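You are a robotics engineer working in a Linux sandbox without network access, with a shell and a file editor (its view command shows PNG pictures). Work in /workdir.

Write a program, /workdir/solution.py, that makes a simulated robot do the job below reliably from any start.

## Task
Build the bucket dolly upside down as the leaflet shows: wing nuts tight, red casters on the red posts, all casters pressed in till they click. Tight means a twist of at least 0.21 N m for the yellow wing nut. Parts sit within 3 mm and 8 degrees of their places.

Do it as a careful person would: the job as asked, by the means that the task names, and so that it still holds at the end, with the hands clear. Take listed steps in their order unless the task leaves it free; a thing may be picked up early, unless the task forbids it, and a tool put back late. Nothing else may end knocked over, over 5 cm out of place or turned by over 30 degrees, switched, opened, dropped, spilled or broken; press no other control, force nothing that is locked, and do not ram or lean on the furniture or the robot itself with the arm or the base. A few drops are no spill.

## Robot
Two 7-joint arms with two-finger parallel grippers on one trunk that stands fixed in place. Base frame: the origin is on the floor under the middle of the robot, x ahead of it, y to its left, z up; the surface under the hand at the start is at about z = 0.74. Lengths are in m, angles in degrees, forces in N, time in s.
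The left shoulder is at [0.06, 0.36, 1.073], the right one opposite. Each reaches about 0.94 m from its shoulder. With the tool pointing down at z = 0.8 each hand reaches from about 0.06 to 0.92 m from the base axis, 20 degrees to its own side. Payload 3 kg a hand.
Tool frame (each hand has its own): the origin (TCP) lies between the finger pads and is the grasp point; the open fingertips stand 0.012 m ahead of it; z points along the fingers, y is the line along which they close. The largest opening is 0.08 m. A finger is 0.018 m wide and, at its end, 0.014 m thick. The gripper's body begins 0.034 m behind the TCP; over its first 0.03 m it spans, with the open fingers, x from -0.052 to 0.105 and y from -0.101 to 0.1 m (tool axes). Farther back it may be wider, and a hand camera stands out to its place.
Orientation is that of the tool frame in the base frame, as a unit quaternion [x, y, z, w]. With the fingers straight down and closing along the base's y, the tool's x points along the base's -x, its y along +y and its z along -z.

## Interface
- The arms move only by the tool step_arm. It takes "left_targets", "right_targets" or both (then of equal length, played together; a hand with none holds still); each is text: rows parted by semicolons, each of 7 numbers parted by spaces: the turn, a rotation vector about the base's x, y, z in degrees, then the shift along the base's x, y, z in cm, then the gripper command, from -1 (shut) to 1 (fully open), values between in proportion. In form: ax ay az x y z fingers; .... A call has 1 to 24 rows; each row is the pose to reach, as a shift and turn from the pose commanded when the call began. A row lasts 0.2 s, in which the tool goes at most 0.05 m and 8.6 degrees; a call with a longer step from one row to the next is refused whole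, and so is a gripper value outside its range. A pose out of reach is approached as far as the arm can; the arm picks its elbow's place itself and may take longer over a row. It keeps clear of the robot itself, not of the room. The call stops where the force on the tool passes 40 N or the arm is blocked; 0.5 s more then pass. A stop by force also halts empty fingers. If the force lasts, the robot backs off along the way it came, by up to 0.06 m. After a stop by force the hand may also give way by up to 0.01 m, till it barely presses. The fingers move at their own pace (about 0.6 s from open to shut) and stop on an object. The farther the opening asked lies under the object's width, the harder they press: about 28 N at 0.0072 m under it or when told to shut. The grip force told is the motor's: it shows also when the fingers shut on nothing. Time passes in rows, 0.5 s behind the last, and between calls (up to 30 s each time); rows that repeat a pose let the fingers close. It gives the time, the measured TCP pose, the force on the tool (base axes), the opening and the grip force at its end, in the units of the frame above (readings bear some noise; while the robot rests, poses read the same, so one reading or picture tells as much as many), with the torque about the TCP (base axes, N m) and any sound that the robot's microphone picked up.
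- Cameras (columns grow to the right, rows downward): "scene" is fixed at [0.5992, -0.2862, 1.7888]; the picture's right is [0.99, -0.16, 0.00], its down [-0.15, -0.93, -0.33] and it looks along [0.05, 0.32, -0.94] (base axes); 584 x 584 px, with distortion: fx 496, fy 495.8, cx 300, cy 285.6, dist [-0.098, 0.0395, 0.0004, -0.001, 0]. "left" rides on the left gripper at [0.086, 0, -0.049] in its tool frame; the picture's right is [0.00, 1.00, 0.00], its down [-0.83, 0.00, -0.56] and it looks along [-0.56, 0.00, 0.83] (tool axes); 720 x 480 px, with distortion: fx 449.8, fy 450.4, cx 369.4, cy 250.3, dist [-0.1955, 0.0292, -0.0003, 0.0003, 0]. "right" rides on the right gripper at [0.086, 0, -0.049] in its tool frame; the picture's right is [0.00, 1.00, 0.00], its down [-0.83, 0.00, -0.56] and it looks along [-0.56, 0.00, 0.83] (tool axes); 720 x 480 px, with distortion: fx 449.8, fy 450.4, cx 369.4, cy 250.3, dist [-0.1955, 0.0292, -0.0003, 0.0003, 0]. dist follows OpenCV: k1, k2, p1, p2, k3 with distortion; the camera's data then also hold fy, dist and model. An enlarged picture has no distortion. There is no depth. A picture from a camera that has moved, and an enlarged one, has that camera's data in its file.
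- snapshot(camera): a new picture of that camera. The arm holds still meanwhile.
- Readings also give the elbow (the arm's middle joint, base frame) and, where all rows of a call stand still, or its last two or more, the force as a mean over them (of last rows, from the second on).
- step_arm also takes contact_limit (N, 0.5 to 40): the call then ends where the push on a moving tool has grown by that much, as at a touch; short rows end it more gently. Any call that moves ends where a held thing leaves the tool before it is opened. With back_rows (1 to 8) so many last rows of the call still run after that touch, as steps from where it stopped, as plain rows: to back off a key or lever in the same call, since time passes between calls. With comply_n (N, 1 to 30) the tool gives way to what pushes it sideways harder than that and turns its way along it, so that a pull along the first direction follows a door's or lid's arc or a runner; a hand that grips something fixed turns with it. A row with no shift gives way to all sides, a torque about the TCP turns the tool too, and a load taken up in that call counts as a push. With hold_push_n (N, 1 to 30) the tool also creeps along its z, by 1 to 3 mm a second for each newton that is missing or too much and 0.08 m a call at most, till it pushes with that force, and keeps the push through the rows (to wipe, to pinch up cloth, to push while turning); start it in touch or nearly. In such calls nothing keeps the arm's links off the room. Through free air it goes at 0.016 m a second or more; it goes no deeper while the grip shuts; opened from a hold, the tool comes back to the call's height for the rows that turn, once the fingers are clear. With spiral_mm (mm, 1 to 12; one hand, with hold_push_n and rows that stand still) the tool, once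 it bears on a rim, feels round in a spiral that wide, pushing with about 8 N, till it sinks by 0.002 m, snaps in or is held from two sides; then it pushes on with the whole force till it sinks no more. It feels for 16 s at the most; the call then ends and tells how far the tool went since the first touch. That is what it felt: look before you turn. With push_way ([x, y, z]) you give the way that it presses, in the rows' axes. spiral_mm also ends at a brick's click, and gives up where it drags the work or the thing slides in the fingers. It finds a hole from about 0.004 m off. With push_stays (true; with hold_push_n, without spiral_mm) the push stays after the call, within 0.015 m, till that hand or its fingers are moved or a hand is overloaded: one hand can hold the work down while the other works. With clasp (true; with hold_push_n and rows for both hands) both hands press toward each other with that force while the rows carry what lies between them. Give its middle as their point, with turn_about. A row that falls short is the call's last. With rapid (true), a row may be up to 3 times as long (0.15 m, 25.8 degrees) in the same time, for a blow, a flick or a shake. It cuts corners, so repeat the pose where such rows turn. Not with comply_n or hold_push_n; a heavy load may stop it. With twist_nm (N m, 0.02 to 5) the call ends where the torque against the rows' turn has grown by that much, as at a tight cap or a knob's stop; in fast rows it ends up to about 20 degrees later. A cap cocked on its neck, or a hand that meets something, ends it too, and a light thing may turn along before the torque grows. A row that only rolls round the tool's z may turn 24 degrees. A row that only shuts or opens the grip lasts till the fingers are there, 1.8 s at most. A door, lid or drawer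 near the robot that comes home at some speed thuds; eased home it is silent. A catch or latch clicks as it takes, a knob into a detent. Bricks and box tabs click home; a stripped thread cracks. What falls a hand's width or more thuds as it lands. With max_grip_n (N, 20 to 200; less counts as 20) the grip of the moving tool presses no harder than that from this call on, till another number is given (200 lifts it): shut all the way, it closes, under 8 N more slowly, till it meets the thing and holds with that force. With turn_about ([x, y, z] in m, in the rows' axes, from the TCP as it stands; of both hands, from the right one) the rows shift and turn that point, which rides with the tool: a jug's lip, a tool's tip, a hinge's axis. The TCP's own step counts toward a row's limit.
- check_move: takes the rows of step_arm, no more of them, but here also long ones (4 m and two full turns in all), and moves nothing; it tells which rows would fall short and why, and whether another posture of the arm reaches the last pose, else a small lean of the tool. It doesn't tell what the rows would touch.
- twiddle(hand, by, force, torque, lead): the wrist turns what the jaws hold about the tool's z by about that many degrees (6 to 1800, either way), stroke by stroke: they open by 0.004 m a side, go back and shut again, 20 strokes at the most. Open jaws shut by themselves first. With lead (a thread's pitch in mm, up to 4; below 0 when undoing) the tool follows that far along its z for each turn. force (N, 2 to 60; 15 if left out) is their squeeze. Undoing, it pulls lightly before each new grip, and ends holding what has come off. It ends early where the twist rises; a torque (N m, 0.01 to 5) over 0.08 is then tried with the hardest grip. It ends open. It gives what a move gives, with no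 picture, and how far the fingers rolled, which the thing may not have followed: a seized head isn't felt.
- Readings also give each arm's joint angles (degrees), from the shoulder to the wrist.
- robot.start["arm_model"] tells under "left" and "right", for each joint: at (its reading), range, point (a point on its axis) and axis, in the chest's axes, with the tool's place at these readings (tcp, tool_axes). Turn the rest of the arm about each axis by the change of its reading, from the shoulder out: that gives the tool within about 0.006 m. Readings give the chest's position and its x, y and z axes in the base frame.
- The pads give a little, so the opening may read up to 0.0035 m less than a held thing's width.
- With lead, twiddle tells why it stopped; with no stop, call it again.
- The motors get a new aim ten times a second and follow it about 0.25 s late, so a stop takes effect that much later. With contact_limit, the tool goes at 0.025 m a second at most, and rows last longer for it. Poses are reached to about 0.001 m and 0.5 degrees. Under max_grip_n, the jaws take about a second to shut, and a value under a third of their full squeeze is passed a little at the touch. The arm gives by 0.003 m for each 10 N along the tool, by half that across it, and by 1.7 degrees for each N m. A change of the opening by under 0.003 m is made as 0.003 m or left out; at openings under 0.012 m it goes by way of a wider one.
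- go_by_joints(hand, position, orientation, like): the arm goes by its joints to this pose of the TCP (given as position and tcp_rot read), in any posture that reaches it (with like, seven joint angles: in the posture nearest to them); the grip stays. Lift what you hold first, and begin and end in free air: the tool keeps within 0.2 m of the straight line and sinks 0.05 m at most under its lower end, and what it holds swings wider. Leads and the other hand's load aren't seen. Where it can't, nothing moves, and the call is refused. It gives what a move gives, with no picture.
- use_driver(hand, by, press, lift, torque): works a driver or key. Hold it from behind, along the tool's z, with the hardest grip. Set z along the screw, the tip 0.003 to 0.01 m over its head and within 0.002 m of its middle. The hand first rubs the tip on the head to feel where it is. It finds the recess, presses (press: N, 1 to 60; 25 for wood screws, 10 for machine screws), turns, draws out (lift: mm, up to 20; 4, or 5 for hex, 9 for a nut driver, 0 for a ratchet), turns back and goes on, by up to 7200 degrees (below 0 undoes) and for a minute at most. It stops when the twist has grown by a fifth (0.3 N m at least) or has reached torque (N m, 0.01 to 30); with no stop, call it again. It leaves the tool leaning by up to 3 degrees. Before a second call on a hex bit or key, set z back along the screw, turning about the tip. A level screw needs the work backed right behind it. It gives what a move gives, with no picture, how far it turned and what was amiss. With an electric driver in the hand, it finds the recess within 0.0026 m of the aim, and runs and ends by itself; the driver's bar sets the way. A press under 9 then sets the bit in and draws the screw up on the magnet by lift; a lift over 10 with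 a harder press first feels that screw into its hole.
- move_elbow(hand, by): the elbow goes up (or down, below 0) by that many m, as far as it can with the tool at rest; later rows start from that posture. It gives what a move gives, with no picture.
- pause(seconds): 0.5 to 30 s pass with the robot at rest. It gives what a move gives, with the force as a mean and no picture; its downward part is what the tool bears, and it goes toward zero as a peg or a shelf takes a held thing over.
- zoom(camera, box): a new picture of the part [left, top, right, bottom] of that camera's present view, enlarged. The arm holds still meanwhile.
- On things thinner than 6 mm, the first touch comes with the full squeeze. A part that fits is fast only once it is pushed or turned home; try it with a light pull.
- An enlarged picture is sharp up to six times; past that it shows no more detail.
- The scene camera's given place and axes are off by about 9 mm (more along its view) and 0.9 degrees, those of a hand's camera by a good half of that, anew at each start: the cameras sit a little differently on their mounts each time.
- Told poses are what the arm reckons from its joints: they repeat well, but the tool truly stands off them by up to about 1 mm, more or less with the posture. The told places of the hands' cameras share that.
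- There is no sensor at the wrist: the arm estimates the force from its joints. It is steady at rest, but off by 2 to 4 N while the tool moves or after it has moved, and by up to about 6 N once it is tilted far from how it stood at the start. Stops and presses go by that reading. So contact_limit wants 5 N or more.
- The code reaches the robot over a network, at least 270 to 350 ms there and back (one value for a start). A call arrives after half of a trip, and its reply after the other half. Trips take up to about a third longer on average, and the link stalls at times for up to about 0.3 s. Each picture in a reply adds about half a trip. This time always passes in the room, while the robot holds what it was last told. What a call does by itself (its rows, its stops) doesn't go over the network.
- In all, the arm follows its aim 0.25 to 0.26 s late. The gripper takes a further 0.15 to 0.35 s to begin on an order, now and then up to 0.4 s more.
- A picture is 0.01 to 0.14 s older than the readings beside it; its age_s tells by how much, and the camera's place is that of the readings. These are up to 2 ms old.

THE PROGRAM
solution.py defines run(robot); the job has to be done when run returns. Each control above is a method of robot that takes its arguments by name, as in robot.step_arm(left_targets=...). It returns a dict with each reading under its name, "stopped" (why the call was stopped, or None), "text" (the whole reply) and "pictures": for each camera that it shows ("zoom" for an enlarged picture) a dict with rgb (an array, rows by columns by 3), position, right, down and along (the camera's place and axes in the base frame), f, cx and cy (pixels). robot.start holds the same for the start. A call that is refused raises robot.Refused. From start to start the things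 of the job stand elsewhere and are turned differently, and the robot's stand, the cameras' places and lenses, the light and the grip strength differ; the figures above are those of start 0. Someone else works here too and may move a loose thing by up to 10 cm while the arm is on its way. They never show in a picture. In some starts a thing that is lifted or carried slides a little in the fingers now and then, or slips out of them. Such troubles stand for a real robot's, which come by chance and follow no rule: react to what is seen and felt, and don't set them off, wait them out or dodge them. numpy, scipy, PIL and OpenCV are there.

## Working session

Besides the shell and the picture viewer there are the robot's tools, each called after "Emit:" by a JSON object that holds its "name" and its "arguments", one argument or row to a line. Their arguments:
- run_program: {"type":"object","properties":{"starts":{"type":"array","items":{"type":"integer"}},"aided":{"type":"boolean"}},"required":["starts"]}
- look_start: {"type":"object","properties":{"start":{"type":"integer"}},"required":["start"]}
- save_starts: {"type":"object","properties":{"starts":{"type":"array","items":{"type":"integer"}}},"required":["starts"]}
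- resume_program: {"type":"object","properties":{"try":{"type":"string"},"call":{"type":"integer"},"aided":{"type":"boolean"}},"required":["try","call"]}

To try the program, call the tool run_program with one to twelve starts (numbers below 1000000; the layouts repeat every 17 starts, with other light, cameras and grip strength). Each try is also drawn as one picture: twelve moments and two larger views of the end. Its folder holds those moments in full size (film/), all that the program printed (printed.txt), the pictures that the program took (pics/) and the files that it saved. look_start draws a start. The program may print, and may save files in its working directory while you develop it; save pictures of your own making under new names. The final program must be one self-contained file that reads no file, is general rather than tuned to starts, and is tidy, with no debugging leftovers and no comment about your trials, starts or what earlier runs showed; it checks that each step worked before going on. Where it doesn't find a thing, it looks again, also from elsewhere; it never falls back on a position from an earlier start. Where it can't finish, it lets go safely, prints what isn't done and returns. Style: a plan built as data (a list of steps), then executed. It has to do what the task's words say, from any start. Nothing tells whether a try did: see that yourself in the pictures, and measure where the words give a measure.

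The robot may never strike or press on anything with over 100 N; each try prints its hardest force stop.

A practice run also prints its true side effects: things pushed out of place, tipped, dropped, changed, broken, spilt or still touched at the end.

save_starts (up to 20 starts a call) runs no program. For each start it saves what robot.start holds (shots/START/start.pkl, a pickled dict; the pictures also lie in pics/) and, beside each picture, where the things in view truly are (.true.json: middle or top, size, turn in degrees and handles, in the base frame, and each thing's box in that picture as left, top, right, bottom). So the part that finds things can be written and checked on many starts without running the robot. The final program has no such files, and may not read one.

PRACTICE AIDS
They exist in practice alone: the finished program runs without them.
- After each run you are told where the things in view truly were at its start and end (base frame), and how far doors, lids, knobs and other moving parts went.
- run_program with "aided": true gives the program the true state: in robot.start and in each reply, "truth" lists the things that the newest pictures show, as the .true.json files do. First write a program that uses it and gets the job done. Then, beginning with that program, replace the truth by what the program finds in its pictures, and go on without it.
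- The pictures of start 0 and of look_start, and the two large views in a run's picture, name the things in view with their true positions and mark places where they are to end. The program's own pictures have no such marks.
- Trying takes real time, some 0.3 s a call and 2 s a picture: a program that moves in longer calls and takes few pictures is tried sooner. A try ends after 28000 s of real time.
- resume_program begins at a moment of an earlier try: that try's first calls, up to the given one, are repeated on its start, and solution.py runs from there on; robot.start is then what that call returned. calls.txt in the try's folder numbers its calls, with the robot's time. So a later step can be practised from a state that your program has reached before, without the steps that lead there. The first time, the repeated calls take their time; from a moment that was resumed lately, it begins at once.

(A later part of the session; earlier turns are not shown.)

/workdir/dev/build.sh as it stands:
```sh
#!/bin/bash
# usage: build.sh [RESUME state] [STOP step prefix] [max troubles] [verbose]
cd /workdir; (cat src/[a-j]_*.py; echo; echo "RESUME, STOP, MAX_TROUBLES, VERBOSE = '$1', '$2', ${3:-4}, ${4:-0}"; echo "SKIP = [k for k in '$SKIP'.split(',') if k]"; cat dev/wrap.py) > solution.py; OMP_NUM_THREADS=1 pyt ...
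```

View /workdir/dev/v.png

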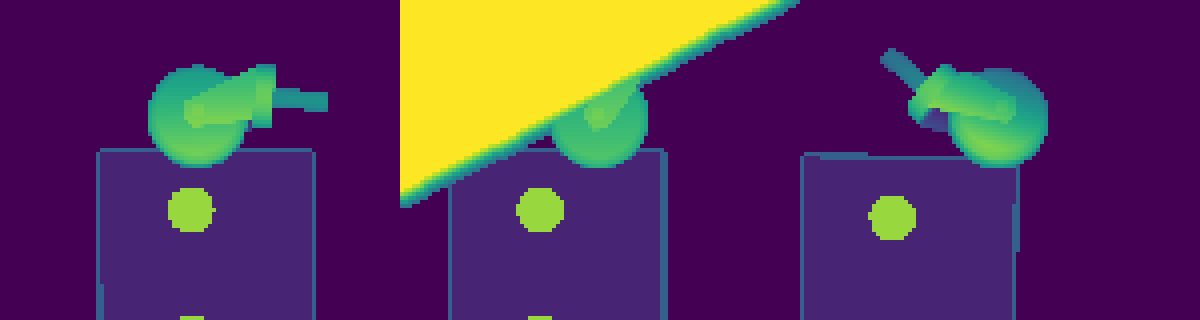

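```bash
cd /workdir/dev; grep -h -A12 "^start 5 \|^start 0 " sim_a.txt | cut -c1-190
```

```text
start 0 far [ 969. -274.  752.] core [ 958. -290.  755.] moves 8 left [] 46s
  TROUBLE no grasp brings the red caster to its seat
  shift [-0.075  0.04   0.   ]
  TROUBLE no grasp brings the red caster to its seat
  r grey t0 w30 c3.5 (0.65,-0.25) lean 0@179 tw -35 bend 33 sl 200 -> caster 1 c2.6 t0 (0.66,0.15) lean 0@-48 tw -8 bend 63 sl 25 1s
  r red  t91 w50 c10.0 (0.86,-0.37) lean 41@76 tw 119 bend 64 sl 6 -> caster 4 c5.6 t0 (0.74,-0.09) lean 53@109 tw -54 bend 75 sl 52 7s
  r grey t86 w50 c14.6 (0.79,-0.28) lean 14@-93 tw -89 bend 54 sl 52 -> a free spot* c10.9 t91 (0.77,-0.35) lean 4@124 tw 102 bend 47 sl 79 11s
  r grey t91 w50 c6.6 (0.77,-0.35) lean 41@-75 tw -11 bend 52 sl 85 -> caster 5 c5.2 t0 (0.78,0.07) lean 50@93 tw -58 bend 57 sl 19 1s
  r grey t90 w50 c17.1 (0.88,-0.27) lean 17@35 tw -47 bend 42 sl 17 -> a free spot* c13.5 t91 (0.85,-0.38) lean 11@-75 tw 127 bend 56 sl 16 10s
  r grey t91 w50 c7.9 (0.85,-0.38) lean 41@-75 tw -26 bend 58 sl 19 -> caster 2 c6.8 t0 (0.52,0.05) lean 50@123 tw -90 bend 62 sl 168 1s
  r red  t81 w50 c28.5 (0.94,-0.29) lean 38@9 tw -142 bend 20 sl 2 -> a cup* c9.7 t0 (0.84,-0.24) lean 41@70 tw -11 bend 47 sl 59 6s
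  r red  t0 w30 c2.9 (0.84,-0.23) lean 0@127 tw -65 bend 63 sl 15 -> caster 3 c2.8 t0 (0.59,-0.08) lean 0@-48 tw -51 bend 36 sl 214 0s
start 1 far [ 907. -310.  792.] core [ 907. -312.  811.] moves 6 left [] 15s
--
start 5 far [ 955. -359.  757.] core [ 954. -340.  757.] moves 7 left ['caster 4'] 46s
  TROUBLE no grasp brings the red caster to its seat
  shift [-0.045 -0.01   0.   ]
  TROUBLE no grasp brings the red caster to its seat
  r grey t0 w30 c2.5 (0.65,-0.35) lean 0@141 tw -44 bend 32 sl 211 -> caster 2 c1.6 t0 (0.81,-0.15) lean 0@66 tw -31 bend 63 sl 26 1s
  r red  t88 w10 c12.2 (0.69,-0.44) lean 2@14 tw 42 bend 29 sl 166 -> a free spot* c10.4 t91 (0.62,-0.45) lean 1@-30 tw -113 bend 23 sl 231 8s
  r red  t91 w50 c7.4 (0.57,-0.43) lean 41@-50 tw 18 bend 30 sl 275 -> caster 3 c5.6 t0 (0.74,0.01) lean 53@108 tw -46 bend 71 sl 30 1s
  r grey t98 w10 c15.8 (0.84,-0.41) lean 19@86 tw 56 bend 62 sl 15 -> a free spot* c12.2 t91 (0.79,-0.48) lean 1@-75 tw -69 bend 47 sl 62 11s
  r grey t91 w50 c7.9 (0.76,-0.44) lean 41@-75 tw -12 bend 46 sl 101 -> caster 1 c5.9 t0 (0.67,-0.24) lean 50@92 tw -89 bend 61 sl 163 1s
  r grey t90 w10 c17.6 (0.87,-0.38) lean 13@-10 tw -43 bend 40 sl 26 -> a free spot* c14.0 t91 (0.81,-0.48) lean 1@-45 tw -99 bend 50 sl 43 10s
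  r grey t91 w50 c9.3 (0.75,-0.45) lean 41@-45 tw -17 bend 24 sl 137 -> caster 5 c6.7 t0 (0.54,-0.15) lean 50@107 tw -99 bend 60 sl 245 5s
  TROUBLE no grasp brings the red caster to its seat
start 6 far [ 931. -312.  765.] core [ 917. -326.  761.] moves 8 left [] 28s
```

```bash
cd /workdir; rm -rf dev/src_033; cp -r src dev/src_033; dev/build.sh '' '' 14
```

```text
built
```

Emit:
{"name": "run_program", "arguments": {
  "starts": [209,218,221,222,223,224,225,226,227,228]
}}

```text
start 209: the program ran to its end; ended at 1268 s after 513 calls; force stops 2, the hardest at 40 N; side effects: none; picture: runs/033_start209/film.png
truly, at the start (base frame, m): dolly base middle [0.727, -0.103, 0.773], turned -178.0 degrees; three-armed brace middle [0.807, 0.163, 0.755], turned -91.0 degrees; white caster socket middle [0.598, 0.219, 0.76], turned -91.0 degrees; white caster socket middle [0.753, 0.285, 0.756], turned -122.0 degrees; white caster socket middle [0.596, 0.119, 0.76], turned -91.0 degrees; white caster socket middle [0.669, 0.158, 0.76], turned -128.0 degrees; white caster socket middle [0.601, 0.263, 0.756], turned 96.0 degrees; yellow wing nut middle [0.703, 0.216, 0.753], turned -1.0 degrees; yellow wing nut middle [0.677, 0.287, 0.749], turned 36.0 degrees; yellow wing nut middle [0.701, 0.116, 0.753], turned -1.0 degrees; grey caster middle [0.602, -0.348, 0.791], turned -90.0 degrees; red caster middle [0.671, -0.428, 0.756], turned 84.0 degrees; grey caster middle [0.818, -0.412, 0.759], turned 59.0 degrees; grey caster middle [0.825, -0.336, 0.76], turned 165.0 degrees; red caster middle [0.904, -0.361, 0.759], turned 176.0 degrees; teal caster tray middle [0.73, -0.345, 0.757], turned -90.0 degrees
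truly, at the end (base frame, m): dolly base middle [0.7, -0.107, 0.773], turned 177.0 degrees; three-armed brace middle [0.7, -0.108, 0.787], turned 177.0 degrees; white caster socket middle [0.827, -0.142, 0.798], turned -94.0 degrees; white caster socket middle [0.693, -0.228, 0.798], turned -116.0 degrees; yellow wing nut middle [0.698, -0.152, 0.791], turned 145.0 degrees; yellow wing nut middle [0.653, -0.062, 0.791], turned -3.0 degrees; yellow wing nut middle [0.753, -0.068, 0.791], turned 59.0 degrees; grey caster middle [0.826, -0.154, 0.831], turned -93.0 degrees; red caster middle [0.619, 0.026, 0.831], turned 147.0 degrees; grey caster middle [0.56, -0.124, 0.831], turned 162.0 degrees; grey caster middle [0.684, -0.222, 0.831], turned 147.0 degrees; red caster middle [0.777, 0.017, 0.831], turned 147.0 degrees
The dolly is built.

start 218: the program ran to its end; ended at 1483 s after 543 calls; force stops 0; side effects: none; picture: runs/033_start218/film.png
truly, at the start (base frame, m): dolly base middle [0.814, -0.093, 0.773], turned -91.0 degrees; three-armed brace middle [0.86, 0.17, 0.755], turned -90.0 degrees; white caster socket middle [0.737, 0.265, 0.756], turned 149.0 degrees; white caster socket middle [0.65, 0.17, 0.76], turned -90.0 degrees; white caster socket middle [0.65, 0.12, 0.76], turned -90.0 degrees; white caster socket middle [0.693, 0.156, 0.76], turned 179.0 degrees; white caster socket middle [0.797, 0.264, 0.756], turned -140.0 degrees; yellow wing nut middle [0.657, 0.289, 0.749], turned 57.0 degrees; yellow wing nut middle [0.755, 0.17, 0.753], turned 0.0 degrees; yellow wing nut middle [0.755, 0.12, 0.753], turned 0.0 degrees; grey caster middle [0.652, -0.348, 0.791], turned -90.0 degrees; red caster middle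 [0.813, -0.378, 0.77], turned 5.0 degrees; grey caster middle [0.815, -0.414, 0.759], turned 70.0 degrees; grey caster middle [0.946, -0.269, 0.755], turned 26.0 degrees; red caster middle [0.846, -0.303, 0.766], turned -154.0 degrees; teal caster tray middle [0.78, -0.345, 0.757], turned -90.0 degrees
truly, at the end (base frame, m): dolly base middle [0.711, -0.216, 0.773], turned -175.0 degrees; three-armed brace middle [0.712, -0.218, 0.787], turned -175.0 degrees; white caster socket middle [0.622, -0.101, 0.798], turned 155.0 degrees; white caster socket middle [0.78, -0.087, 0.798], turned -85.0 degrees; white caster socket middle [0.586, -0.255, 0.798], turned -119.0 degrees; white caster socket middle [0.939, -0.154, 0.752], turned 88.0 degrees; white caster socket middle [0.722, -0.338, 0.798], turned -137.0 degrees; yellow wing nut middle [0.715, -0.261, 0.791], turned -132.0 degrees; yellow wing nut middle [0.757, -0.17, 0.791], turned -119.0 degrees; yellow wing nut middle [0.657, -0.178, 0.791], turned 28.0 degrees; grey caster middle [0.647, -0.406, 0.791], turned -83.0 degrees; red caster middle [0.811, -0.41, 0.77], turned 13.0 degrees; grey caster middle [0.818, -0.446, 0.759], turned 72.0 degrees; grey caster middle [0.942, -0.274, 0.756], turned 30.0 degrees; red caster middle [0.836, -0.34, 0.761], turned -131.0 degrees; grey socket tray middle [0.78, 0.17, 0.748], turned -90.0 degrees
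drop the sockets into the posts: the socket isn't where it was
drop the sockets into the posts: the socket isn't where it was
drop the sockets into the posts: no grasp brings the socket to its seat
drop the sockets into the posts: no grasp brings the socket to its seat
drop the sockets into the posts: no grasp brings the socket to its seat
drop the sockets into the posts: the socket isn't where it was
drop the sockets into the posts: the socket isn't where it was
drop the sockets into the posts: no grasp brings the socket to its seat
drop the sockets into the posts: no grasp brings the socket to its seat
drop the sockets into the posts: no grasp brings the socket to its seat
drop the sockets into the posts: the socket isn't where it was
drop the sockets into the posts: no grasp brings the socket to its seat
drop the sockets into the posts: the socket isn't where it was
drop the sockets into the posts: the socket isn't in the fingers as meant
drop the sockets into the posts: the socket isn't in the fingers as meant

start 221: the program ran to its end; ended at 1253 s after 504 calls; force stops 0; side effects: none; picture: runs/033_start221/film.png
truly, at the start (base frame, m): dolly base middle [0.737, -0.006, 0.773], turned 3.0 degrees; three-armed brace middle [0.81, 0.27, 0.755], turned -90.0 degrees; white caster socket middle [0.847, 0.375, 0.756], turned -90.0 degrees; white caster socket middle [0.69, 0.387, 0.756], turned 63.0 degrees; white caster socket middle [0.6, 0.22, 0.76], turned -90.0 degrees; white caster socket middle [0.617, 0.269, 0.76], turned 17.0 degrees; white caster socket middle [0.556, 0.254, 0.756], turned 74.0 degrees; yellow wing nut middle [0.575, 0.385, 0.749], turned -83.0 degrees; yellow wing nut middle [0.743, 0.384, 0.749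], turned 135.0 degrees; yellow wing nut middle [0.705, 0.22, 0.753], turned 0.0 degrees; grey caster middle [0.602, -0.248, 0.791], turned -90.0 degrees; red caster middle [0.806, -0.344, 0.756], turned 5.0 degrees; grey caster middle [0.726, -0.271, 0.759], turned 46.0 degrees; grey caster middle [0.834, -0.248, 0.76], turned 0.0 degrees; red caster middle [0.917, -0.274, 0.756], turned -45.0 degrees; teal caster tray middle [0.73, -0.245, 0.757], turned -90.0 degrees
truly, at the end (base frame, m): dolly base middle [0.683, 0.021, 0.773], turned -3.0 degrees; three-armed brace middle [0.695, 0.0, 0.787], turned -123.0 degrees; white caster socket middle [0.755, -0.105, 0.798], turned -84.0 degrees; white caster socket middle [0.689, 0.142, 0.798], turned -63.0 degrees; white caster socket middle [0.556, 0.057, 0.798], turned 23.0 degrees; yellow wing nut middle [0.63, -0.018, 0.791], turned -117.0 degrees; yellow wing nut middle [0.685, 0.066, 0.791], turned 107.0 degrees; yellow wing nut middle [0.731, -0.023, 0.791], turned -36.0 degrees; grey caster middle [0.82, 0.035, 0.831], turned -48.0 degrees; red caster middle [0.744, -0.105, 0.831], turned 177.0 degrees; grey caster middle [0.545, 0.057, 0.831], turned 178.0 degrees; grey caster middle [0.678, 0.143, 0.831], turned 178.0 degrees; red caster middle [0.599, -0.107, 0.831], turned -78.0 degrees
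bring far parts nearer: the red caster isn't where it was
The dolly is built.

start 222: the program ran to its end; ended at 1003 s after 450 calls; force stops 1, the hardest at 40 N; side effects: none; picture: runs/033_start222/film.png
truly, at the start (base frame, m): dolly base middle [0.686, -0.046, 0.773], turned -92.0 degrees; three-armed brace middle [0.824, 0.21, 0.755], turned -92.0 degrees; white caster socket middle [0.757, 0.338, 0.756], turned 113.0 degrees; white caster socket middle [0.601, 0.267, 0.76], turned -158.0 degrees; white caster socket middle [0.613, 0.168, 0.76], turned -92.0 degrees; white caster socket middle [0.562, 0.335, 0.756], turned -92.0 degrees; white caster socket middle [0.622, 0.338, 0.756], turned 16.0 degrees; yellow wing nut middle [0.726, 0.287, 0.753], turned 0.0 degrees; yellow wing nut middle [0.735, 0.242, 0.753], turned -167.0 degrees; yellow wing nut middle [0.718, 0.164, 0.753], turned -2.0 degrees; grey caster middle [0.603, -0.295, 0.791], turned -93.0 degrees; red caster middle [0.708, -0.38, 0.756], turned -144.0 degrees; grey caster middle [0.731, -0.303, 0.791], turned -93.0 degrees; grey caster middle [0.795, -0.306, 0.791], turned -93.0 degrees; red caster middle [0.858, -0.31, 0.791], turned -93.0 degrees; grey socket tray middle [0.744, 0.213, 0.748], turned -92.0 degrees
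truly, at the end (base frame, m): dolly base middle [0.677, -0.066, 0.773], turned -95.0 degrees; three-armed brace middle [0.679, -0.066, 0.787], turned -95.0 degrees; white caster socket middle [0.695, -0.197, 0.798], turned 115.0 degrees; white caster socket middle [0.799, -0.077, 0.798], turned -50.0 degrees; yellow wing nut middle [0.631, -0.113, 0.791], turned -37.0 degrees; yellow wing nut middle [0.64, -0.013, 0.791], turned 159.0 degrees; yellow wing nut middle [0.722, -0.07, 0.791], turned -42.0 degrees; grey caster middle [0.798, -0.088, 0.831], turned -95.0 degrees; red caster middle [0.538, -0.137, 0.831], turned -170.0 degrees; grey caster middle [0.716, 0.048, 0.831], turned -95.0 degrees; grey caster middle [0.694, -0.208, 0.831], turned -95.0 degrees; red caster middle [0.561, 0.012, 0.831], turned -95.0 degrees
drop the sockets into the posts: the socket isn't in the fingers as meant
The dolly is built.

start 223: the program ran to its end; ended at 1265 s after 509 calls; force stops 1, the hardest at 40 N; side effects: none; picture: runs/033_start223/film.png
truly, at the start (base frame, m): dolly base middle [0.793, -0.103, 0.773], turned -96.0 degrees; three-armed brace middle [0.86, 0.17, 0.755], turned -90.0 degrees; white caster socket middle [0.65, 0.22, 0.76], turned -90.0 degrees; white caster socket middle [0.65, 0.17, 0.76], turned -90.0 degrees; white caster socket middle [0.65, 0.12, 0.76], turned -90.0 degrees; white caster socket middle [0.764, 0.183, 0.76], turned 41.0 degrees; white caster socket middle [0.702, 0.151, 0.76], turned -99.0 degrees; yellow wing nut middle [0.697, 0.286, 0.749], turned 32.0 degrees; yellow wing nut middle [0.793, 0.284, 0.749], turned 134.0 degrees; yellow wing nut middle [0.755, 0.12, 0.753], turned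 0.0 degrees; grey caster middle [0.648, -0.345, 0.791], turned -94.0 degrees; red caster middle [0.725, -0.432, 0.757], turned -168.0 degrees; grey caster middle [0.726, -0.362, 0.76], turned 78.0 degrees; grey caster middle [0.841, -0.392, 0.761], turned -110.0 degrees; red caster middle [0.951, -0.325, 0.76], turned 165.0 degrees; grey socket tray middle [0.78, 0.17, 0.748], turned -90.0 degrees
truly, at the end (base frame, m): dolly base middle [0.726, -0.157, 0.773], turned -102.0 degrees; three-armed brace middle [0.728, -0.156, 0.787], turned -102.0 degrees; white caster socket middle [0.59, -0.208, 0.798], turned -102.0 degrees; white caster socket middle [0.782, -0.038, 0.798], turned -91.0 degrees; white caster socket middle [0.624, -0.053, 0.798], turned -92.0 degrees; white caster socket middle [0.846, -0.183, 0.798], turned -102.0 degrees; yellow wing nut middle [0.77, -0.167, 0.791], turned 127.0 degrees; yellow wing nut middle [0.696, -0.099, 0.791], turned 105.0 degrees; yellow wing nut middle [0.675, -0.197, 0.791], turned 96.0 degrees; grey caster middle [0.783, -0.049, 0.831], turned -86.0 degrees; red caster middle [0.579, -0.211, 0.831], turned -163.0 degrees; grey caster middle [0.717, -0.283, 0.831], turned 152.0 degrees; grey caster middle [0.835, -0.181, 0.831], turned 168.0 degrees; red caster middle [0.635, -0.05, 0.831], turned 18.0 degrees
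bring far parts nearer: stopped in row 5 (right hand): the held thing left the tool; the commanded pose is now the measured one
The dolly is built.

start 224: the program ran to its end; ended at 1165 s after 506 calls; force stops 0; side effects: none; picture: runs/033_start224/film.png
truly, at the start (base frame, m): dolly base middle [0.71, -0.149, 0.773], turned 177.0 degrees; three-armed brace middle [0.81, 0.12, 0.755], turned -90.0 degrees; white caster socket middle [0.661, 0.234, 0.756], turned -171.0 degrees; white caster socket middle [0.715, 0.114, 0.76], turned 139.0 degrees; white caster socket middle [0.6, 0.07, 0.76], turned -90.0 degrees; white caster socket middle [0.65, 0.17, 0.76], turned -90.0 degrees; white caster socket middle [0.642, 0.087, 0.76], turned -104.0 degrees; yellow wing nut middle [0.584, 0.132, 0.753], turned 67.0 degrees; yellow wing nut middle [0.727, 0.237, 0.749], turned -40.0 degrees; yellow wing nut middle [0.705, 0.07, 0.753], turned 0.0 degrees; grey caster middle [0.602, -0.398, 0.791], turned -90.0 degrees; red caster middle [0.811, -0.497, 0.756], turned 116.0 degrees; grey caster middle [0.729, -0.426, 0.76], turned -114.0 degrees; grey caster middle [0.794, -0.398, 0.791], turned -90.0 degrees; red caster middle [0.858, -0.398, 0.791], turned -90.0 degrees; teal caster tray middle [0.73, -0.395, 0.757], turned -90.0 degrees
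truly, at the end (base frame, m): dolly base middle [0.714, -0.148, 0.773], turned 169.0 degrees; three-armed brace middle [0.713, -0.149, 0.787], turned 169.0 degrees; white caster socket middle [0.691, -0.268, 0.798], turned -171.0 degrees; white caster socket middle [0.835, -0.2, 0.798], turned 142.0 degrees; white caster socket middle [0.659, -0.014, 0.798], turned -83.0 degrees; white caster socket middle [0.814, -0.043, 0.798], turned -61.0 degrees; white caster socket middle [0.583, -0.153, 0.798], turned -105.0 degrees; yellow wing nut middle [0.706, -0.192, 0.791], turned 22.0 degrees; yellow wing nut middle [0.672, -0.098, 0.791], turned -80.0 degrees; yellow wing nut middle [0.771, -0.116, 0.791], turned -39.0 degrees; grey caster middle [0.836, -0.211, 0.831], turned -86.0 degrees; red caster middle [0.648, -0.011, 0.831], turned 169.0 degrees; grey caster middle [0.572, -0.156, 0.831], turned -161.0 degrees; grey caster middle [0.692, -0.279, 0.831], turned -85.0 degrees; red caster middle [0.823, -0.05, 0.831], turned -41.0 degrees
stand the casters in the sockets, red on red: stopped in row 1 (right hand): the held thing left the tool; the commanded pose is now the measured one
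The dolly is built.

start 225: the program ran to its end; ended at 1255 s after 525 calls; force stops 0; side effects: none; picture: runs/033_start225/film.png
truly, at the start (base frame, m): dolly base middle [0.715, -0.16, 0.773], turned -85.0 degrees; three-armed brace middle [0.81, 0.12, 0.755], turned -90.0 degrees; white caster socket middle [0.649, 0.12, 0.76], turned -43.0 degrees; white caster socket middle [0.612, 0.216, 0.756], turned 35.0 degrees; white caster socket middle [0.6, 0.07, 0.76], turned -90.0 degrees; white caster socket middle [0.664, 0.186, 0.76], turned -10.0 degrees; white caster socket middle [0.71, 0.171, 0.76], turned -52.0 degrees; yellow wing nut middle [0.696, 0.238, 0.749], turned 23.0 degrees; yellow wing nut middle [0.755, 0.234, 0.749], turned -11.0 degrees; yellow wing nut middle [0.705, 0.07, 0.753], turned 0.0 degrees; grey caster middle [0.602, -0.398, 0.791], turned -90.0 degrees; red caster middle [0.666, -0.398, 0.791], turned -90.0 degrees; grey caster middle [0.783, -0.368, 0.76], turned -93.0 degrees; grey caster middle [0.809, -0.432, 0.76], turned -119.0 degrees; red caster middle [0.913, -0.439, 0.756], turned 106.0 degrees; teal caster tray middle [0.73, -0.395, 0.757], turned -90.0 degrees
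truly, at the end (base frame, m): dolly base middle [0.712, -0.167, 0.773], turned -90.0 degrees; three-armed brace middle [0.692, -0.179, 0.787], turned 150.0 degrees; white caster socket middle [0.74, -0.296, 0.798], turned 35.0 degrees; white caster socket middle [0.589, -0.246, 0.798], turned 172.0 degrees; yellow wing nut middle [0.67, -0.117, 0.791], turned -12.0 degrees; yellow wing nut middle [0.757, -0.168, 0.791], turned 0.0 degrees; yellow wing nut middle [0.67, -0.217, 0.791], turned -128.0 degrees; grey caster middle [0.834, -0.179, 0.831], turned -90.0 degrees; red caster middle [0.59, -0.098, 0.831], turned -91.0 degrees; grey caster middle [0.73, -0.29, 0.831], turned 150.0 degrees; grey caster middle [0.731, -0.042, 0.831], turned -166.0 degrees; red caster middle [0.578, -0.245, 0.831], turned 180.0 degrees
bring far parts nearer: stopped in row 5 (right hand): the held thing left the tool; the commanded pose is now the measured one
The dolly is built.

start 226: the program ran to its end; ended at 1267 s after 531 calls; force stops 1, the hardest at 40 N; side effects: none; picture: runs/033_start226/film.png
truly, at the start (base frame, m): dolly base middle [0.727, -0.103, 0.773], turned -178.0 degrees; three-armed brace middle [0.807, 0.163, 0.755], turned -91.0 degrees; white caster socket middle [0.598, 0.219, 0.76], turned -91.0 degrees; white caster socket middle [0.753, 0.285, 0.756], turned -122.0 degrees; white caster socket middle [0.596, 0.119, 0.76], turned -91.0 degrees; white caster socket middle [0.669, 0.158, 0.76], turned -128.0 degrees; white caster socket middle [0.601, 0.263, 0.756], turned 96.0 degrees; yellow wing nut middle [0.703, 0.216, 0.753], turned -1.0 degrees; yellow wing nut middle [0.677, 0.287, 0.749], turned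 36.0 degrees; yellow wing nut middle [0.701, 0.116, 0.753], turned -1.0 degrees; grey caster middle [0.602, -0.348, 0.791], turned -90.0 degrees; red caster middle [0.671, -0.428, 0.756], turned 84.0 degrees; grey caster middle [0.818, -0.412, 0.759], turned 59.0 degrees; grey caster middle [0.825, -0.336, 0.76], turned 165.0 degrees; red caster middle [0.904, -0.361, 0.759], turned 176.0 degrees; teal caster tray middle [0.73, -0.345, 0.757], turned -90.0 degrees
truly, at the end (base frame, m): dolly base middle [0.704, -0.105, 0.773], turned 175.0 degrees; three-armed brace middle [0.704, -0.107, 0.787], turned 175.0 degrees; white caster socket middle [0.574, -0.124, 0.798], turned -96.0 degrees; white caster socket middle [0.695, -0.227, 0.798], turned -126.0 degrees; white caster socket middle [0.635, 0.023, 0.798], turned -95.0 degrees; white caster socket middle [0.793, 0.011, 0.798], turned 115.0 degrees; white caster socket middle [0.829, -0.144, 0.798], turned 101.0 degrees; yellow wing nut middle [0.7, -0.15, 0.791], turned 142.0 degrees; yellow wing nut middle [0.757, -0.067, 0.791], turned 81.0 degrees; yellow wing nut middle [0.657, -0.059, 0.791], turned -27.0 degrees; grey caster middle [0.829, -0.155, 0.831], turned -94.0 degrees; red caster middle [0.624, 0.021, 0.831], turned -170.0 degrees; grey caster middle [0.563, -0.126, 0.831], turned -169.0 degrees; grey caster middle [0.683, -0.226, 0.831], turned 176.0 degrees; red caster middle [0.782, 0.011, 0.831], turned 177.0 degrees
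drop the sockets into the posts: the socket isn't where it was
The dolly is built.

start 227: the program ran to its end; ended at 1151 s after 487 calls; force stops 1, the hardest at 40 N; side effects: none; picture: runs/033_start227/film.png
truly, at the start (base frame, m): dolly base middle [0.698, -0.057, 0.773], turned -82.0 degrees; three-armed brace middle [0.81, 0.22, 0.755], turned -90.0 degrees; white caster socket middle [0.73, 0.338, 0.756], turned 32.0 degrees; white caster socket middle [0.673, 0.317, 0.756], turned -164.0 degrees; white caster socket middle [0.6, 0.17, 0.76], turned -90.0 degrees; white caster socket middle [0.558, 0.25, 0.756], turned 46.0 degrees; white caster socket middle [0.561, 0.338, 0.756], turned 4.0 degrees; yellow wing nut middle [0.705, 0.27, 0.753], turned 0.0 degrees; yellow wing nut middle [0.705, 0.22, 0.753], turned 0.0 degrees; yellow wing nut middle [0.705, 0.17, 0.753], turned 0.0 degrees; grey caster middle [0.602, -0.298, 0.791], turned -90.0 degrees; red caster middle [0.666, -0.298, 0.791], turned -90.0 degrees; grey caster middle [0.736, -0.398, 0.756], turned 89.0 degrees; grey caster middle [0.797, -0.316, 0.76], turned 27.0 degrees; red caster middle [0.88, -0.313, 0.766], turned -52.0 degrees; teal caster tray middle [0.73, -0.295, 0.757], turned -90.0 degrees
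truly, at the end (base frame, m): dolly base middle [0.682, -0.095, 0.773], turned -87.0 degrees; three-armed brace middle [0.663, -0.108, 0.787], turned 153.0 degrees; white caster socket middle [0.564, -0.181, 0.798], turned 33.0 degrees; yellow wing nut middle [0.727, -0.093, 0.791], turned -27.0 degrees; yellow wing nut middle [0.638, -0.047, 0.791], turned -52.0 degrees; yellow wing nut middle [0.643, -0.148, 0.791], turned -45.0 degrees; grey caster middle [0.805, -0.1, 0.831], turned -87.0 degrees; red caster middle [0.557, -0.033, 0.831], turned -87.0 degrees; grey caster middle [0.694, 0.037, 0.831], turned 167.0 degrees; grey caster middle [0.706, -0.22, 0.831], turned 168.0 degrees; red caster middle [0.553, -0.178, 0.831], turned 168.0 degrees
The dolly is built.

start 228: the program ran to its end; ended at 2361 s after 1026 calls; force stops 1, the hardest at 40 N; side effects: none; picture: runs/033_start228/film.png
truly, at the start (base frame, m): dolly base middle [0.775, -0.044, 0.773], turned 90.0 degrees; three-armed brace middle [0.86, 0.22, 0.755], turned -90.0 degrees; white caster socket middle [0.622, 0.336, 0.756], turned 159.0 degrees; white caster socket middle [0.65, 0.22, 0.76], turned -90.0 degrees; white caster socket middle [0.65, 0.17, 0.76], turned -90.0 degrees; white caster socket middle [0.7, 0.27, 0.76], turned -90.0 degrees; white caster socket middle [0.864, 0.327, 0.756], turned 179.0 degrees; yellow wing nut middle [0.763, 0.333, 0.749], turned -133.0 degrees; yellow wing nut middle [0.687, 0.336, 0.749], turned 60.0 degrees; yellow wing nut middle [0.755, 0.17, 0.753], turned 0.0 degrees; grey caster middle [0.654, -0.295, 0.791], turned -87.0 degrees; red caster middle [0.733, -0.378, 0.756], turned -147.0 degrees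; grey caster middle [0.701, -0.275, 0.776], turned -42.0 degrees; grey caster middle [0.869, -0.271, 0.76], turned -164.0 degrees; red caster middle [0.93, -0.35, 0.768], turned 1.0 degrees; teal caster tray middle [0.782, -0.293, 0.757], turned -91.0 degrees
truly, at the end (base frame, m): dolly base middle [0.691, -0.008, 0.773], turned 83.0 degrees; three-armed brace middle [0.713, 0.001, 0.787], turned -38.0 degrees; white caster socket middle [0.822, 0.054, 0.798], turned 58.0 degrees; white caster socket middle [0.679, 0.123, 0.798], turned -97.0 degrees; yellow wing nut middle [0.726, -0.064, 0.791], turned -165.0 degrees; yellow wing nut middle [0.647, -0.003, 0.791], turned 32.0 degrees; yellow wing nut middle [0.739, 0.036, 0.791], turned -47.0 degrees; grey caster middle [0.648, -0.143, 0.831], turned -83.0 degrees; red caster middle [0.791, -0.104, 0.831], turned -172.0 degrees; grey caster middle [0.683, 0.133, 0.831], turned 68.0 degrees; grey caster middle [0.559, 0.005, 0.831], turned -172.0 degrees; red caster middle [0.825, 0.065, 0.831], turned 75.0 degrees; teal towel middle [0.748, -0.57, 0.759], its own corners [[0.764, -0.563, 0.741], [0.81, -0.65, 0.741], [0.765, -0.602, 0.791], [0.65, -0.474, 0.741]], 29% lying open; teal caster tray middle [0.782, -0.293, 0.757], turned -91.0 degrees
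set the wing nuts on the studs: the nut isn't in the fingers as meant
stand the casters in the sockets, red on red: the red caster doesn't go into its place
set the wing nuts on the studs: no nut is in sight
set the wing nuts on the studs: no nut is in sight
set the wing nuts on the studs: no nut is in sight
set the wing nuts on the studs: no nut is in sight
set the wing nuts on the studs: no nut is in sight
set the wing nuts on the studs: no nut is in sight
set the wing nuts on the studs: no nut is in sight
set the wing nuts on the studs: no nut is in sight
set the wing nuts on the studs: no nut is in sight
set the wing nuts on the studs: no nut is in sight
set the wing nuts on the studs: no nut is in sight
set the wing nuts on the studs: no nut is in sight
set the wing nuts on the studs: no nut is in sight
```

```bash
cd /workdir; ls; wc -l src/*.py; grep -n "^==\|TROUBLE" runs/033_start218/log.txt | cut -c1-220
```

```text
dev
log.txt
pics
runs
shots
solution.py
src
start0
   104 src/a_geom.py
   135 src/b_shape.py
   169 src/c_parts.py
   104 src/d_view.py
   129 src/e_fit.py
   149 src/f_search.py
   221 src/g_arm.py
   337 src/h_world.py
   470 src/i_plan.py
   581 src/j_job.py
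  2399 total
1:== find the base and the table [call 0, t 0, real 0, cpu 1, mb 125]
5:== calibrate the hands' cameras [call 5, t 13, real 19, cpu 4, mb 231]
12:== calibrate the hands' cameras [call 14, t 35, real 65, cpu 8, mb 231]
19:== find the parts [call 25, t 65, real 114, cpu 11, mb 231]
29:== bring far parts nearer [call 31, t 76, real 147, cpu 21, mb 351]
30:== draw the base within reach [call 31, t 76, real 161, cpu 29, mb 351]
44:== bring the other far parts nearer [call 42, t 126, real 236, cpu 33, mb 351]
45:== lay the brace over the studs [call 42, t 126, real 239, cpu 36, mb 351]
65:== set the wing nuts on the studs [call 58, t 166, real 316, cpu 45, mb 351]
84:== set the wing nuts on the studs [call 72, t 198, real 384, cpu 55, mb 351]
103:== set the wing nuts on the studs [call 87, t 233, real 448, cpu 61, mb 351]
122:== tighten wing nut 1 [call 101, t 261, real 498, cpu 64, mb 351]
161:== tighten wing nut 2 [call 155, t 398, real 762, cpu 73, mb 351]
200:== tighten wing nut 3 [call 207, t 526, real 1034, cpu 81, mb 351]
230:== drop the sockets into the posts [call 249, t 637, real 1273, cpu 88, mb 351]
261:== draw the base within reach [call 271, t 685, real 1382, cpu 98, mb 351]
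274:== drop the sockets into the posts [call 281, t 705, real 1420, cpu 100, mb 351]
294:== drop the sockets into the posts [call 296, t 739, real 1478, cpu 104, mb 351]
314:== drop the sockets into the posts [call 312, t 776, real 1533, cpu 108, mb 351]
337:== drop the sockets into the posts [call 328, t 815, real 1626, cpu 115, mb 351]
356:== drop the sockets into the posts [call 343, t 852, real 1681, cpu 120, mb 351]
380:== drop the sockets into the posts [call 361, t 892, real 1772, cpu 129, mb 351]
405:  TROUBLE the socket isn't where it was
406:== get clear [call 378, t 945, real 1887, cpu 155, mb 351]
407:== find the parts [call 380, t 952, real 1894, cpu 155, mb 351]
415:== drop the sockets into the posts [call 386, t 959, real 1936, cpu 172, mb 489]
422:  TROUBLE the socket isn't where it was
423:== get clear [call 389, t 986, real 1971, cpu 177, mb 489]
424:== find the parts [call 391, t 993, real 1978, cpu 177, mb 489]
431:== drop the sockets into the posts [call 396, t 998, real 2006, cpu 187, mb 489]
438:  TROUBLE no grasp brings the socket to its seat
439:== get clear [call 399, t 1020, real 2029, cpu 189, mb 489]
440:== find the parts [call 401, t 1025, real 2033, cpu 189, mb 489]
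446:== drop the sockets into the posts [call 408, t 1035, real 2064, cpu 199, mb 489]
453:  TROUBLE no grasp brings the socket to its seat
454:== get clear [call 411, t 1055, real 2084, cpu 201, mb 489]
455:== find the parts [call 413, t 1059, real 2087, cpu 201, mb 489]
461:== drop the sockets into the posts [call 420, t 1070, real 2118, cpu 211, mb 489]
468:  TROUBLE no grasp brings the socket to its seat
469:== get clear [call 423, t 1092, real 2140, cpu 214, mb 489]
470:== find the parts [call 425, t 1097, real 2144, cpu 214, mb 489]
475:== drop the sockets into the posts [call 431, t 1106, real 2174, cpu 224, mb 489]
481:  TROUBLE the socket isn't where it was
482:== get clear [call 435, t 1125, real 2201, cpu 228, mb 489]
483:== find the parts [call 437, t 1132, real 2207, cpu 228, mb 489]
489:== drop the sockets into the posts [call 442, t 1136, real 2249, cpu 246, mb 549]
495:  TROUBLE the socket isn't where it was
496:== get clear [call 446, t 1163, real 2277, cpu 250, mb 549]
497:== find the parts [call 448, t 1170, real 2282, cpu 250, mb 549]
503:== drop the sockets into the posts [call 453, t 1174, real 2313, cpu 266, mb 562]
511:  TROUBLE no grasp brings the socket to its seat
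512:== get clear [call 456, t 1204, real 2348, cpu 272, mb 562]
513:== find the parts [call 458, t 1210, real 2355, cpu 272, mb 562]
519:== drop the sockets into the posts [call 465, t 1220, real 2388, cpu 281, mb 562]
527:  TROUBLE no grasp brings the socket to its seat
528:== get clear [call 468, t 1243, real 2415, cpu 288, mb 562]
529:== find the parts [call 470, t 1249, real 2421, cpu 288, mb 562]
535:== drop the sockets into the posts [call 477, t 1259, real 2453, cpu 299, mb 562]
543:  TROUBLE no grasp brings the socket to its seat
544:== get clear [call 480, t 1284, real 2482, cpu 306, mb 562]
545:== find the parts [call 482, t 1292, real 2490, cpu 306, mb 562]
551:== drop the sockets into the posts [call 489, t 1302, real 2530, cpu 319, mb 562]
557:  TROUBLE the socket isn't where it was
558:== get clear [call 493, t 1324, real 2556, cpu 323, mb 562]
559:== find the parts [call 495, t 1331, real 2562, cpu 323, mb 562]
565:== drop the sockets into the posts [call 500, t 1335, real 2593, cpu 337, mb 603]
573:  TROUBLE no grasp brings the socket to its seat
574:== get clear [call 503, t 1363, real 2620, cpu 342, mb 603]
575:== find the parts [call 505, t 1368, real 2625, cpu 342, mb 603]
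581:== drop the sockets into the posts [call 512, t 1379, real 2652, cpu 351, mb 603]
587:  TROUBLE the socket isn't where it was
588:== get clear [call 516, t 1397, real 2670, cpu 355, mb 603]
589:== find the parts [call 518, t 1403, real 2675, cpu 355, mb 603]
595:== drop the sockets into the posts [call 523, t 1408, real 2702, cpu 368, mb 627]
606:  TROUBLE the socket isn't in the fingers as meant
607:== get clear [call 529, t 1443, real 2737, cpu 372, mb 627]
609:== find the parts [call 531, t 1446, real 2740, cpu 372, mb 627]
614:== drop the sockets into the posts [call 537, t 1454, real 2766, cpu 380, mb 627]
625:  TROUBLE the socket isn't in the fingers as meant
```

```bash
cd /workdir; grep -n "^==\|TROUBLE" runs/033_start228/log.txt | cut -c1-220
```

```text
1:== find the base and the table [call 0, t 0, real 0, cpu 1, mb 125]
5:== calibrate the hands' cameras [call 5, t 12, real 21, cpu 4, mb 231]
12:== calibrate the hands' cameras [call 14, t 34, real 62, cpu 8, mb 231]
19:== find the parts [call 25, t 63, real 115, cpu 12, mb 231]
29:== bring far parts nearer [call 31, t 74, real 174, cpu 26, mb 346]
48:== bring far parts nearer [call 45, t 128, real 278, cpu 39, mb 346]
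49:== draw the base within reach [call 45, t 128, real 278, cpu 39, mb 346]
64:== bring the other far parts nearer [call 58, t 167, real 349, cpu 42, mb 346]
65:== lay the brace over the studs [call 58, t 167, real 349, cpu 42, mb 346]
84:== set the wing nuts on the studs [call 71, t 200, real 423, cpu 55, mb 346]
119:== set the wing nuts on the studs [call 99, t 266, real 571, cpu 83, mb 436]
128:  TROUBLE the nut isn't in the fingers as meant
129:== get clear [call 104, t 279, real 591, cpu 84, mb 436]
131:== find the parts [call 106, t 282, real 595, cpu 84, mb 436]
137:== set the wing nuts on the studs [call 112, t 288, real 628, cpu 96, mb 436]
179:== set the wing nuts on the studs [call 147, t 372, real 767, cpu 120, mb 436]
198:== tighten wing nut 1 [call 161, t 400, real 819, cpu 126, mb 436]
222:== tighten wing nut 2 [call 196, t 504, real 1035, cpu 129, mb 436]
246:== tighten wing nut 3 [call 231, t 606, real 1273, cpu 132, mb 436]
285:== drop the sockets into the posts [call 285, t 740, real 1590, cpu 139, mb 436]
304:== drop the sockets into the posts [call 299, t 767, real 1644, cpu 146, mb 436]
323:== drop the sockets into the posts [call 313, t 794, real 1694, cpu 151, mb 436]
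342:== drop the sockets into the posts [call 326, t 820, real 1749, cpu 155, mb 436]
361:== drop the sockets into the posts [call 339, t 847, real 1801, cpu 161, mb 436]
380:== stand the casters in the sockets, red on red [call 353, t 876, real 1855, cpu 166, mb 436]
402:== stand the casters in the sockets, red on red [call 371, t 920, real 1930, cpu 173, mb 436]
420:  TROUBLE the red caster doesn't go into its place
421:== get clear [call 384, t 956, real 1996, cpu 177, mb 436]
423:== stand the casters in the sockets, red on red [call 386, t 958, real 2005, cpu 177, mb 436]
439:== stand the casters in the sockets, red on red [call 397, t 995, real 2148, cpu 181, mb 436]
459:== stand the casters in the sockets, red on red [call 411, t 1033, real 2237, cpu 202, mb 436]
479:== stand the casters in the sockets, red on red [call 426, t 1076, real 2316, cpu 209, mb 436]
497:== stand the casters in the sockets, red on red [call 439, t 1112, real 2381, cpu 222, mb 436]
517:== stand the casters in the sockets, red on red [call 453, t 1141, real 2442, cpu 230, mb 436]
539:== stand the casters in the sockets, red on red [call 468, t 1182, real 2527, cpu 247, mb 436]
559:== press caster 1 in till it clicks [call 482, t 1211, real 2588, cpu 252, mb 436]
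568:== press caster 2 in till it clicks [call 491, t 1229, real 2628, cpu 254, mb 436]
578:== press caster 3 in till it clicks [call 500, t 1242, real 2666, cpu 255, mb 436]
589:== press caster 4 in till it clicks [call 511, t 1260, real 2713, cpu 257, mb 436]
600:== press caster 5 in till it clicks [call 523, t 1285, real 2756, cpu 261, mb 436]
609:== look the dolly over [call 532, t 1300, real 2786, cpu 263, mb 436]
615:== set the wing nuts on the studs [call 537, t 1304, real 2810, cpu 273, mb 436]
649:  TROUBLE no nut is in sight
650:== get clear [call 570, t 1380, real 2924, cpu 291, mb 436]
651:== find the parts [call 570, t 1380, real 2924, cpu 291, mb 436]
657:== set the wing nuts on the studs [call 575, t 1384, real 2945, cpu 301, mb 446]
691:  TROUBLE no nut is in sight
692:== get clear [call 608, t 1459, real 3054, cpu 319, mb 450]
693:== find the parts [call 608, t 1459, real 3054, cpu 319, mb 450]
699:== set the wing nuts on the studs [call 613, t 1464, real 3076, cpu 327, mb 464]
733:  TROUBLE no nut is in sight
734:== get clear [call 646, t 1539, real 3185, cpu 345, mb 465]
735:== find the parts [call 646, t 1539, real 3185, cpu 345, mb 465]
741:== set the wing nuts on the studs [call 651, t 1544, real 3212, cpu 357, mb 479]
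775:  TROUBLE no nut is in sight
776:== get clear [call 684, t 1626, real 3336, cpu 380, mb 479]
777:== find the parts [call 684, t 1626, real 3336, cpu 380, mb 479]
783:== set the wing nuts on the studs [call 689, t 1630, real 3361, cpu 393, mb 494]
817:  TROUBLE no nut is in sight
818:== get clear [call 722, t 1709, real 3471, cpu 413, mb 494]
819:== find the parts [call 722, t 1709, real 3471, cpu 413, mb 494]
825:== set the wing nuts on the studs [call 727, t 1714, real 3492, cpu 422, mb 510]
859:  TROUBLE no nut is in sight
860:== get clear [call 760, t 1789, real 3595, cpu 441, mb 510]
861:== find the parts [call 760, t 1789, real 3595, cpu 441, mb 510]
867:== set the wing nuts on the studs [call 765, t 1794, real 3617, cpu 451, mb 527]
901:  TROUBLE no nut is in sight
902:== get clear [call 798, t 1870, real 3721, cpu 470, mb 527]
903:== find the parts [call 798, t 1870, real 3721, cpu 470, mb 527]
909:== set the wing nuts on the studs [call 803, t 1874, real 3743, cpu 480, mb 542]
943:  TROUBLE no nut is in sight
944:== get clear [call 836, t 1948, real 3841, cpu 498, mb 542]
945:== find the parts [call 836, t 1948, real 3841, cpu 498, mb 542]
951:== set the wing nuts on the studs [call 841, t 1954, real 3863, cpu 509, mb 559]
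985:  TROUBLE no nut is in sight
986:== get clear [call 874, t 2037, real 3980, cpu 531, mb 559]
987:== find the parts [call 874, t 2037, real 3980, cpu 531, mb 559]
993:== set the wing nuts on the studs [call 879, t 2042, real 4000, cpu 540, mb 575]
1027:  TROUBLE no nut is in sight
1028:== get clear [call 912, t 2121, real 4112, cpu 559, mb 575]
1029:== find the parts [call 912, t 2121, real 4112, cpu 559, mb 575]
1035:== set the wing nuts on the studs [call 917, t 2125, real 4133, cpu 569, mb 590]
1069:  TROUBLE no nut is in sight
1070:== get clear [call 950, t 2201, real 4233, cpu 586, mb 590]
1071:== find the parts [call 950, t 2201, real 4233, cpu 586, mb 590]
1077:== set the wing nuts on the studs [call 955, t 2206, real 4253, cpu 595, mb 604]
1111:  TROUBLE no nut is in sight
1112:== get clear [call 988, t 2280, real 4354, cpu 612, mb 604]
1113:== find the parts [call 988, t 2280, real 4354, cpu 612, mb 604]
1119:== set the wing nuts on the studs [call 993, t 2284, real 4374, cpu 621, mb 620]
1153:  TROUBLE no nut is in sight
```

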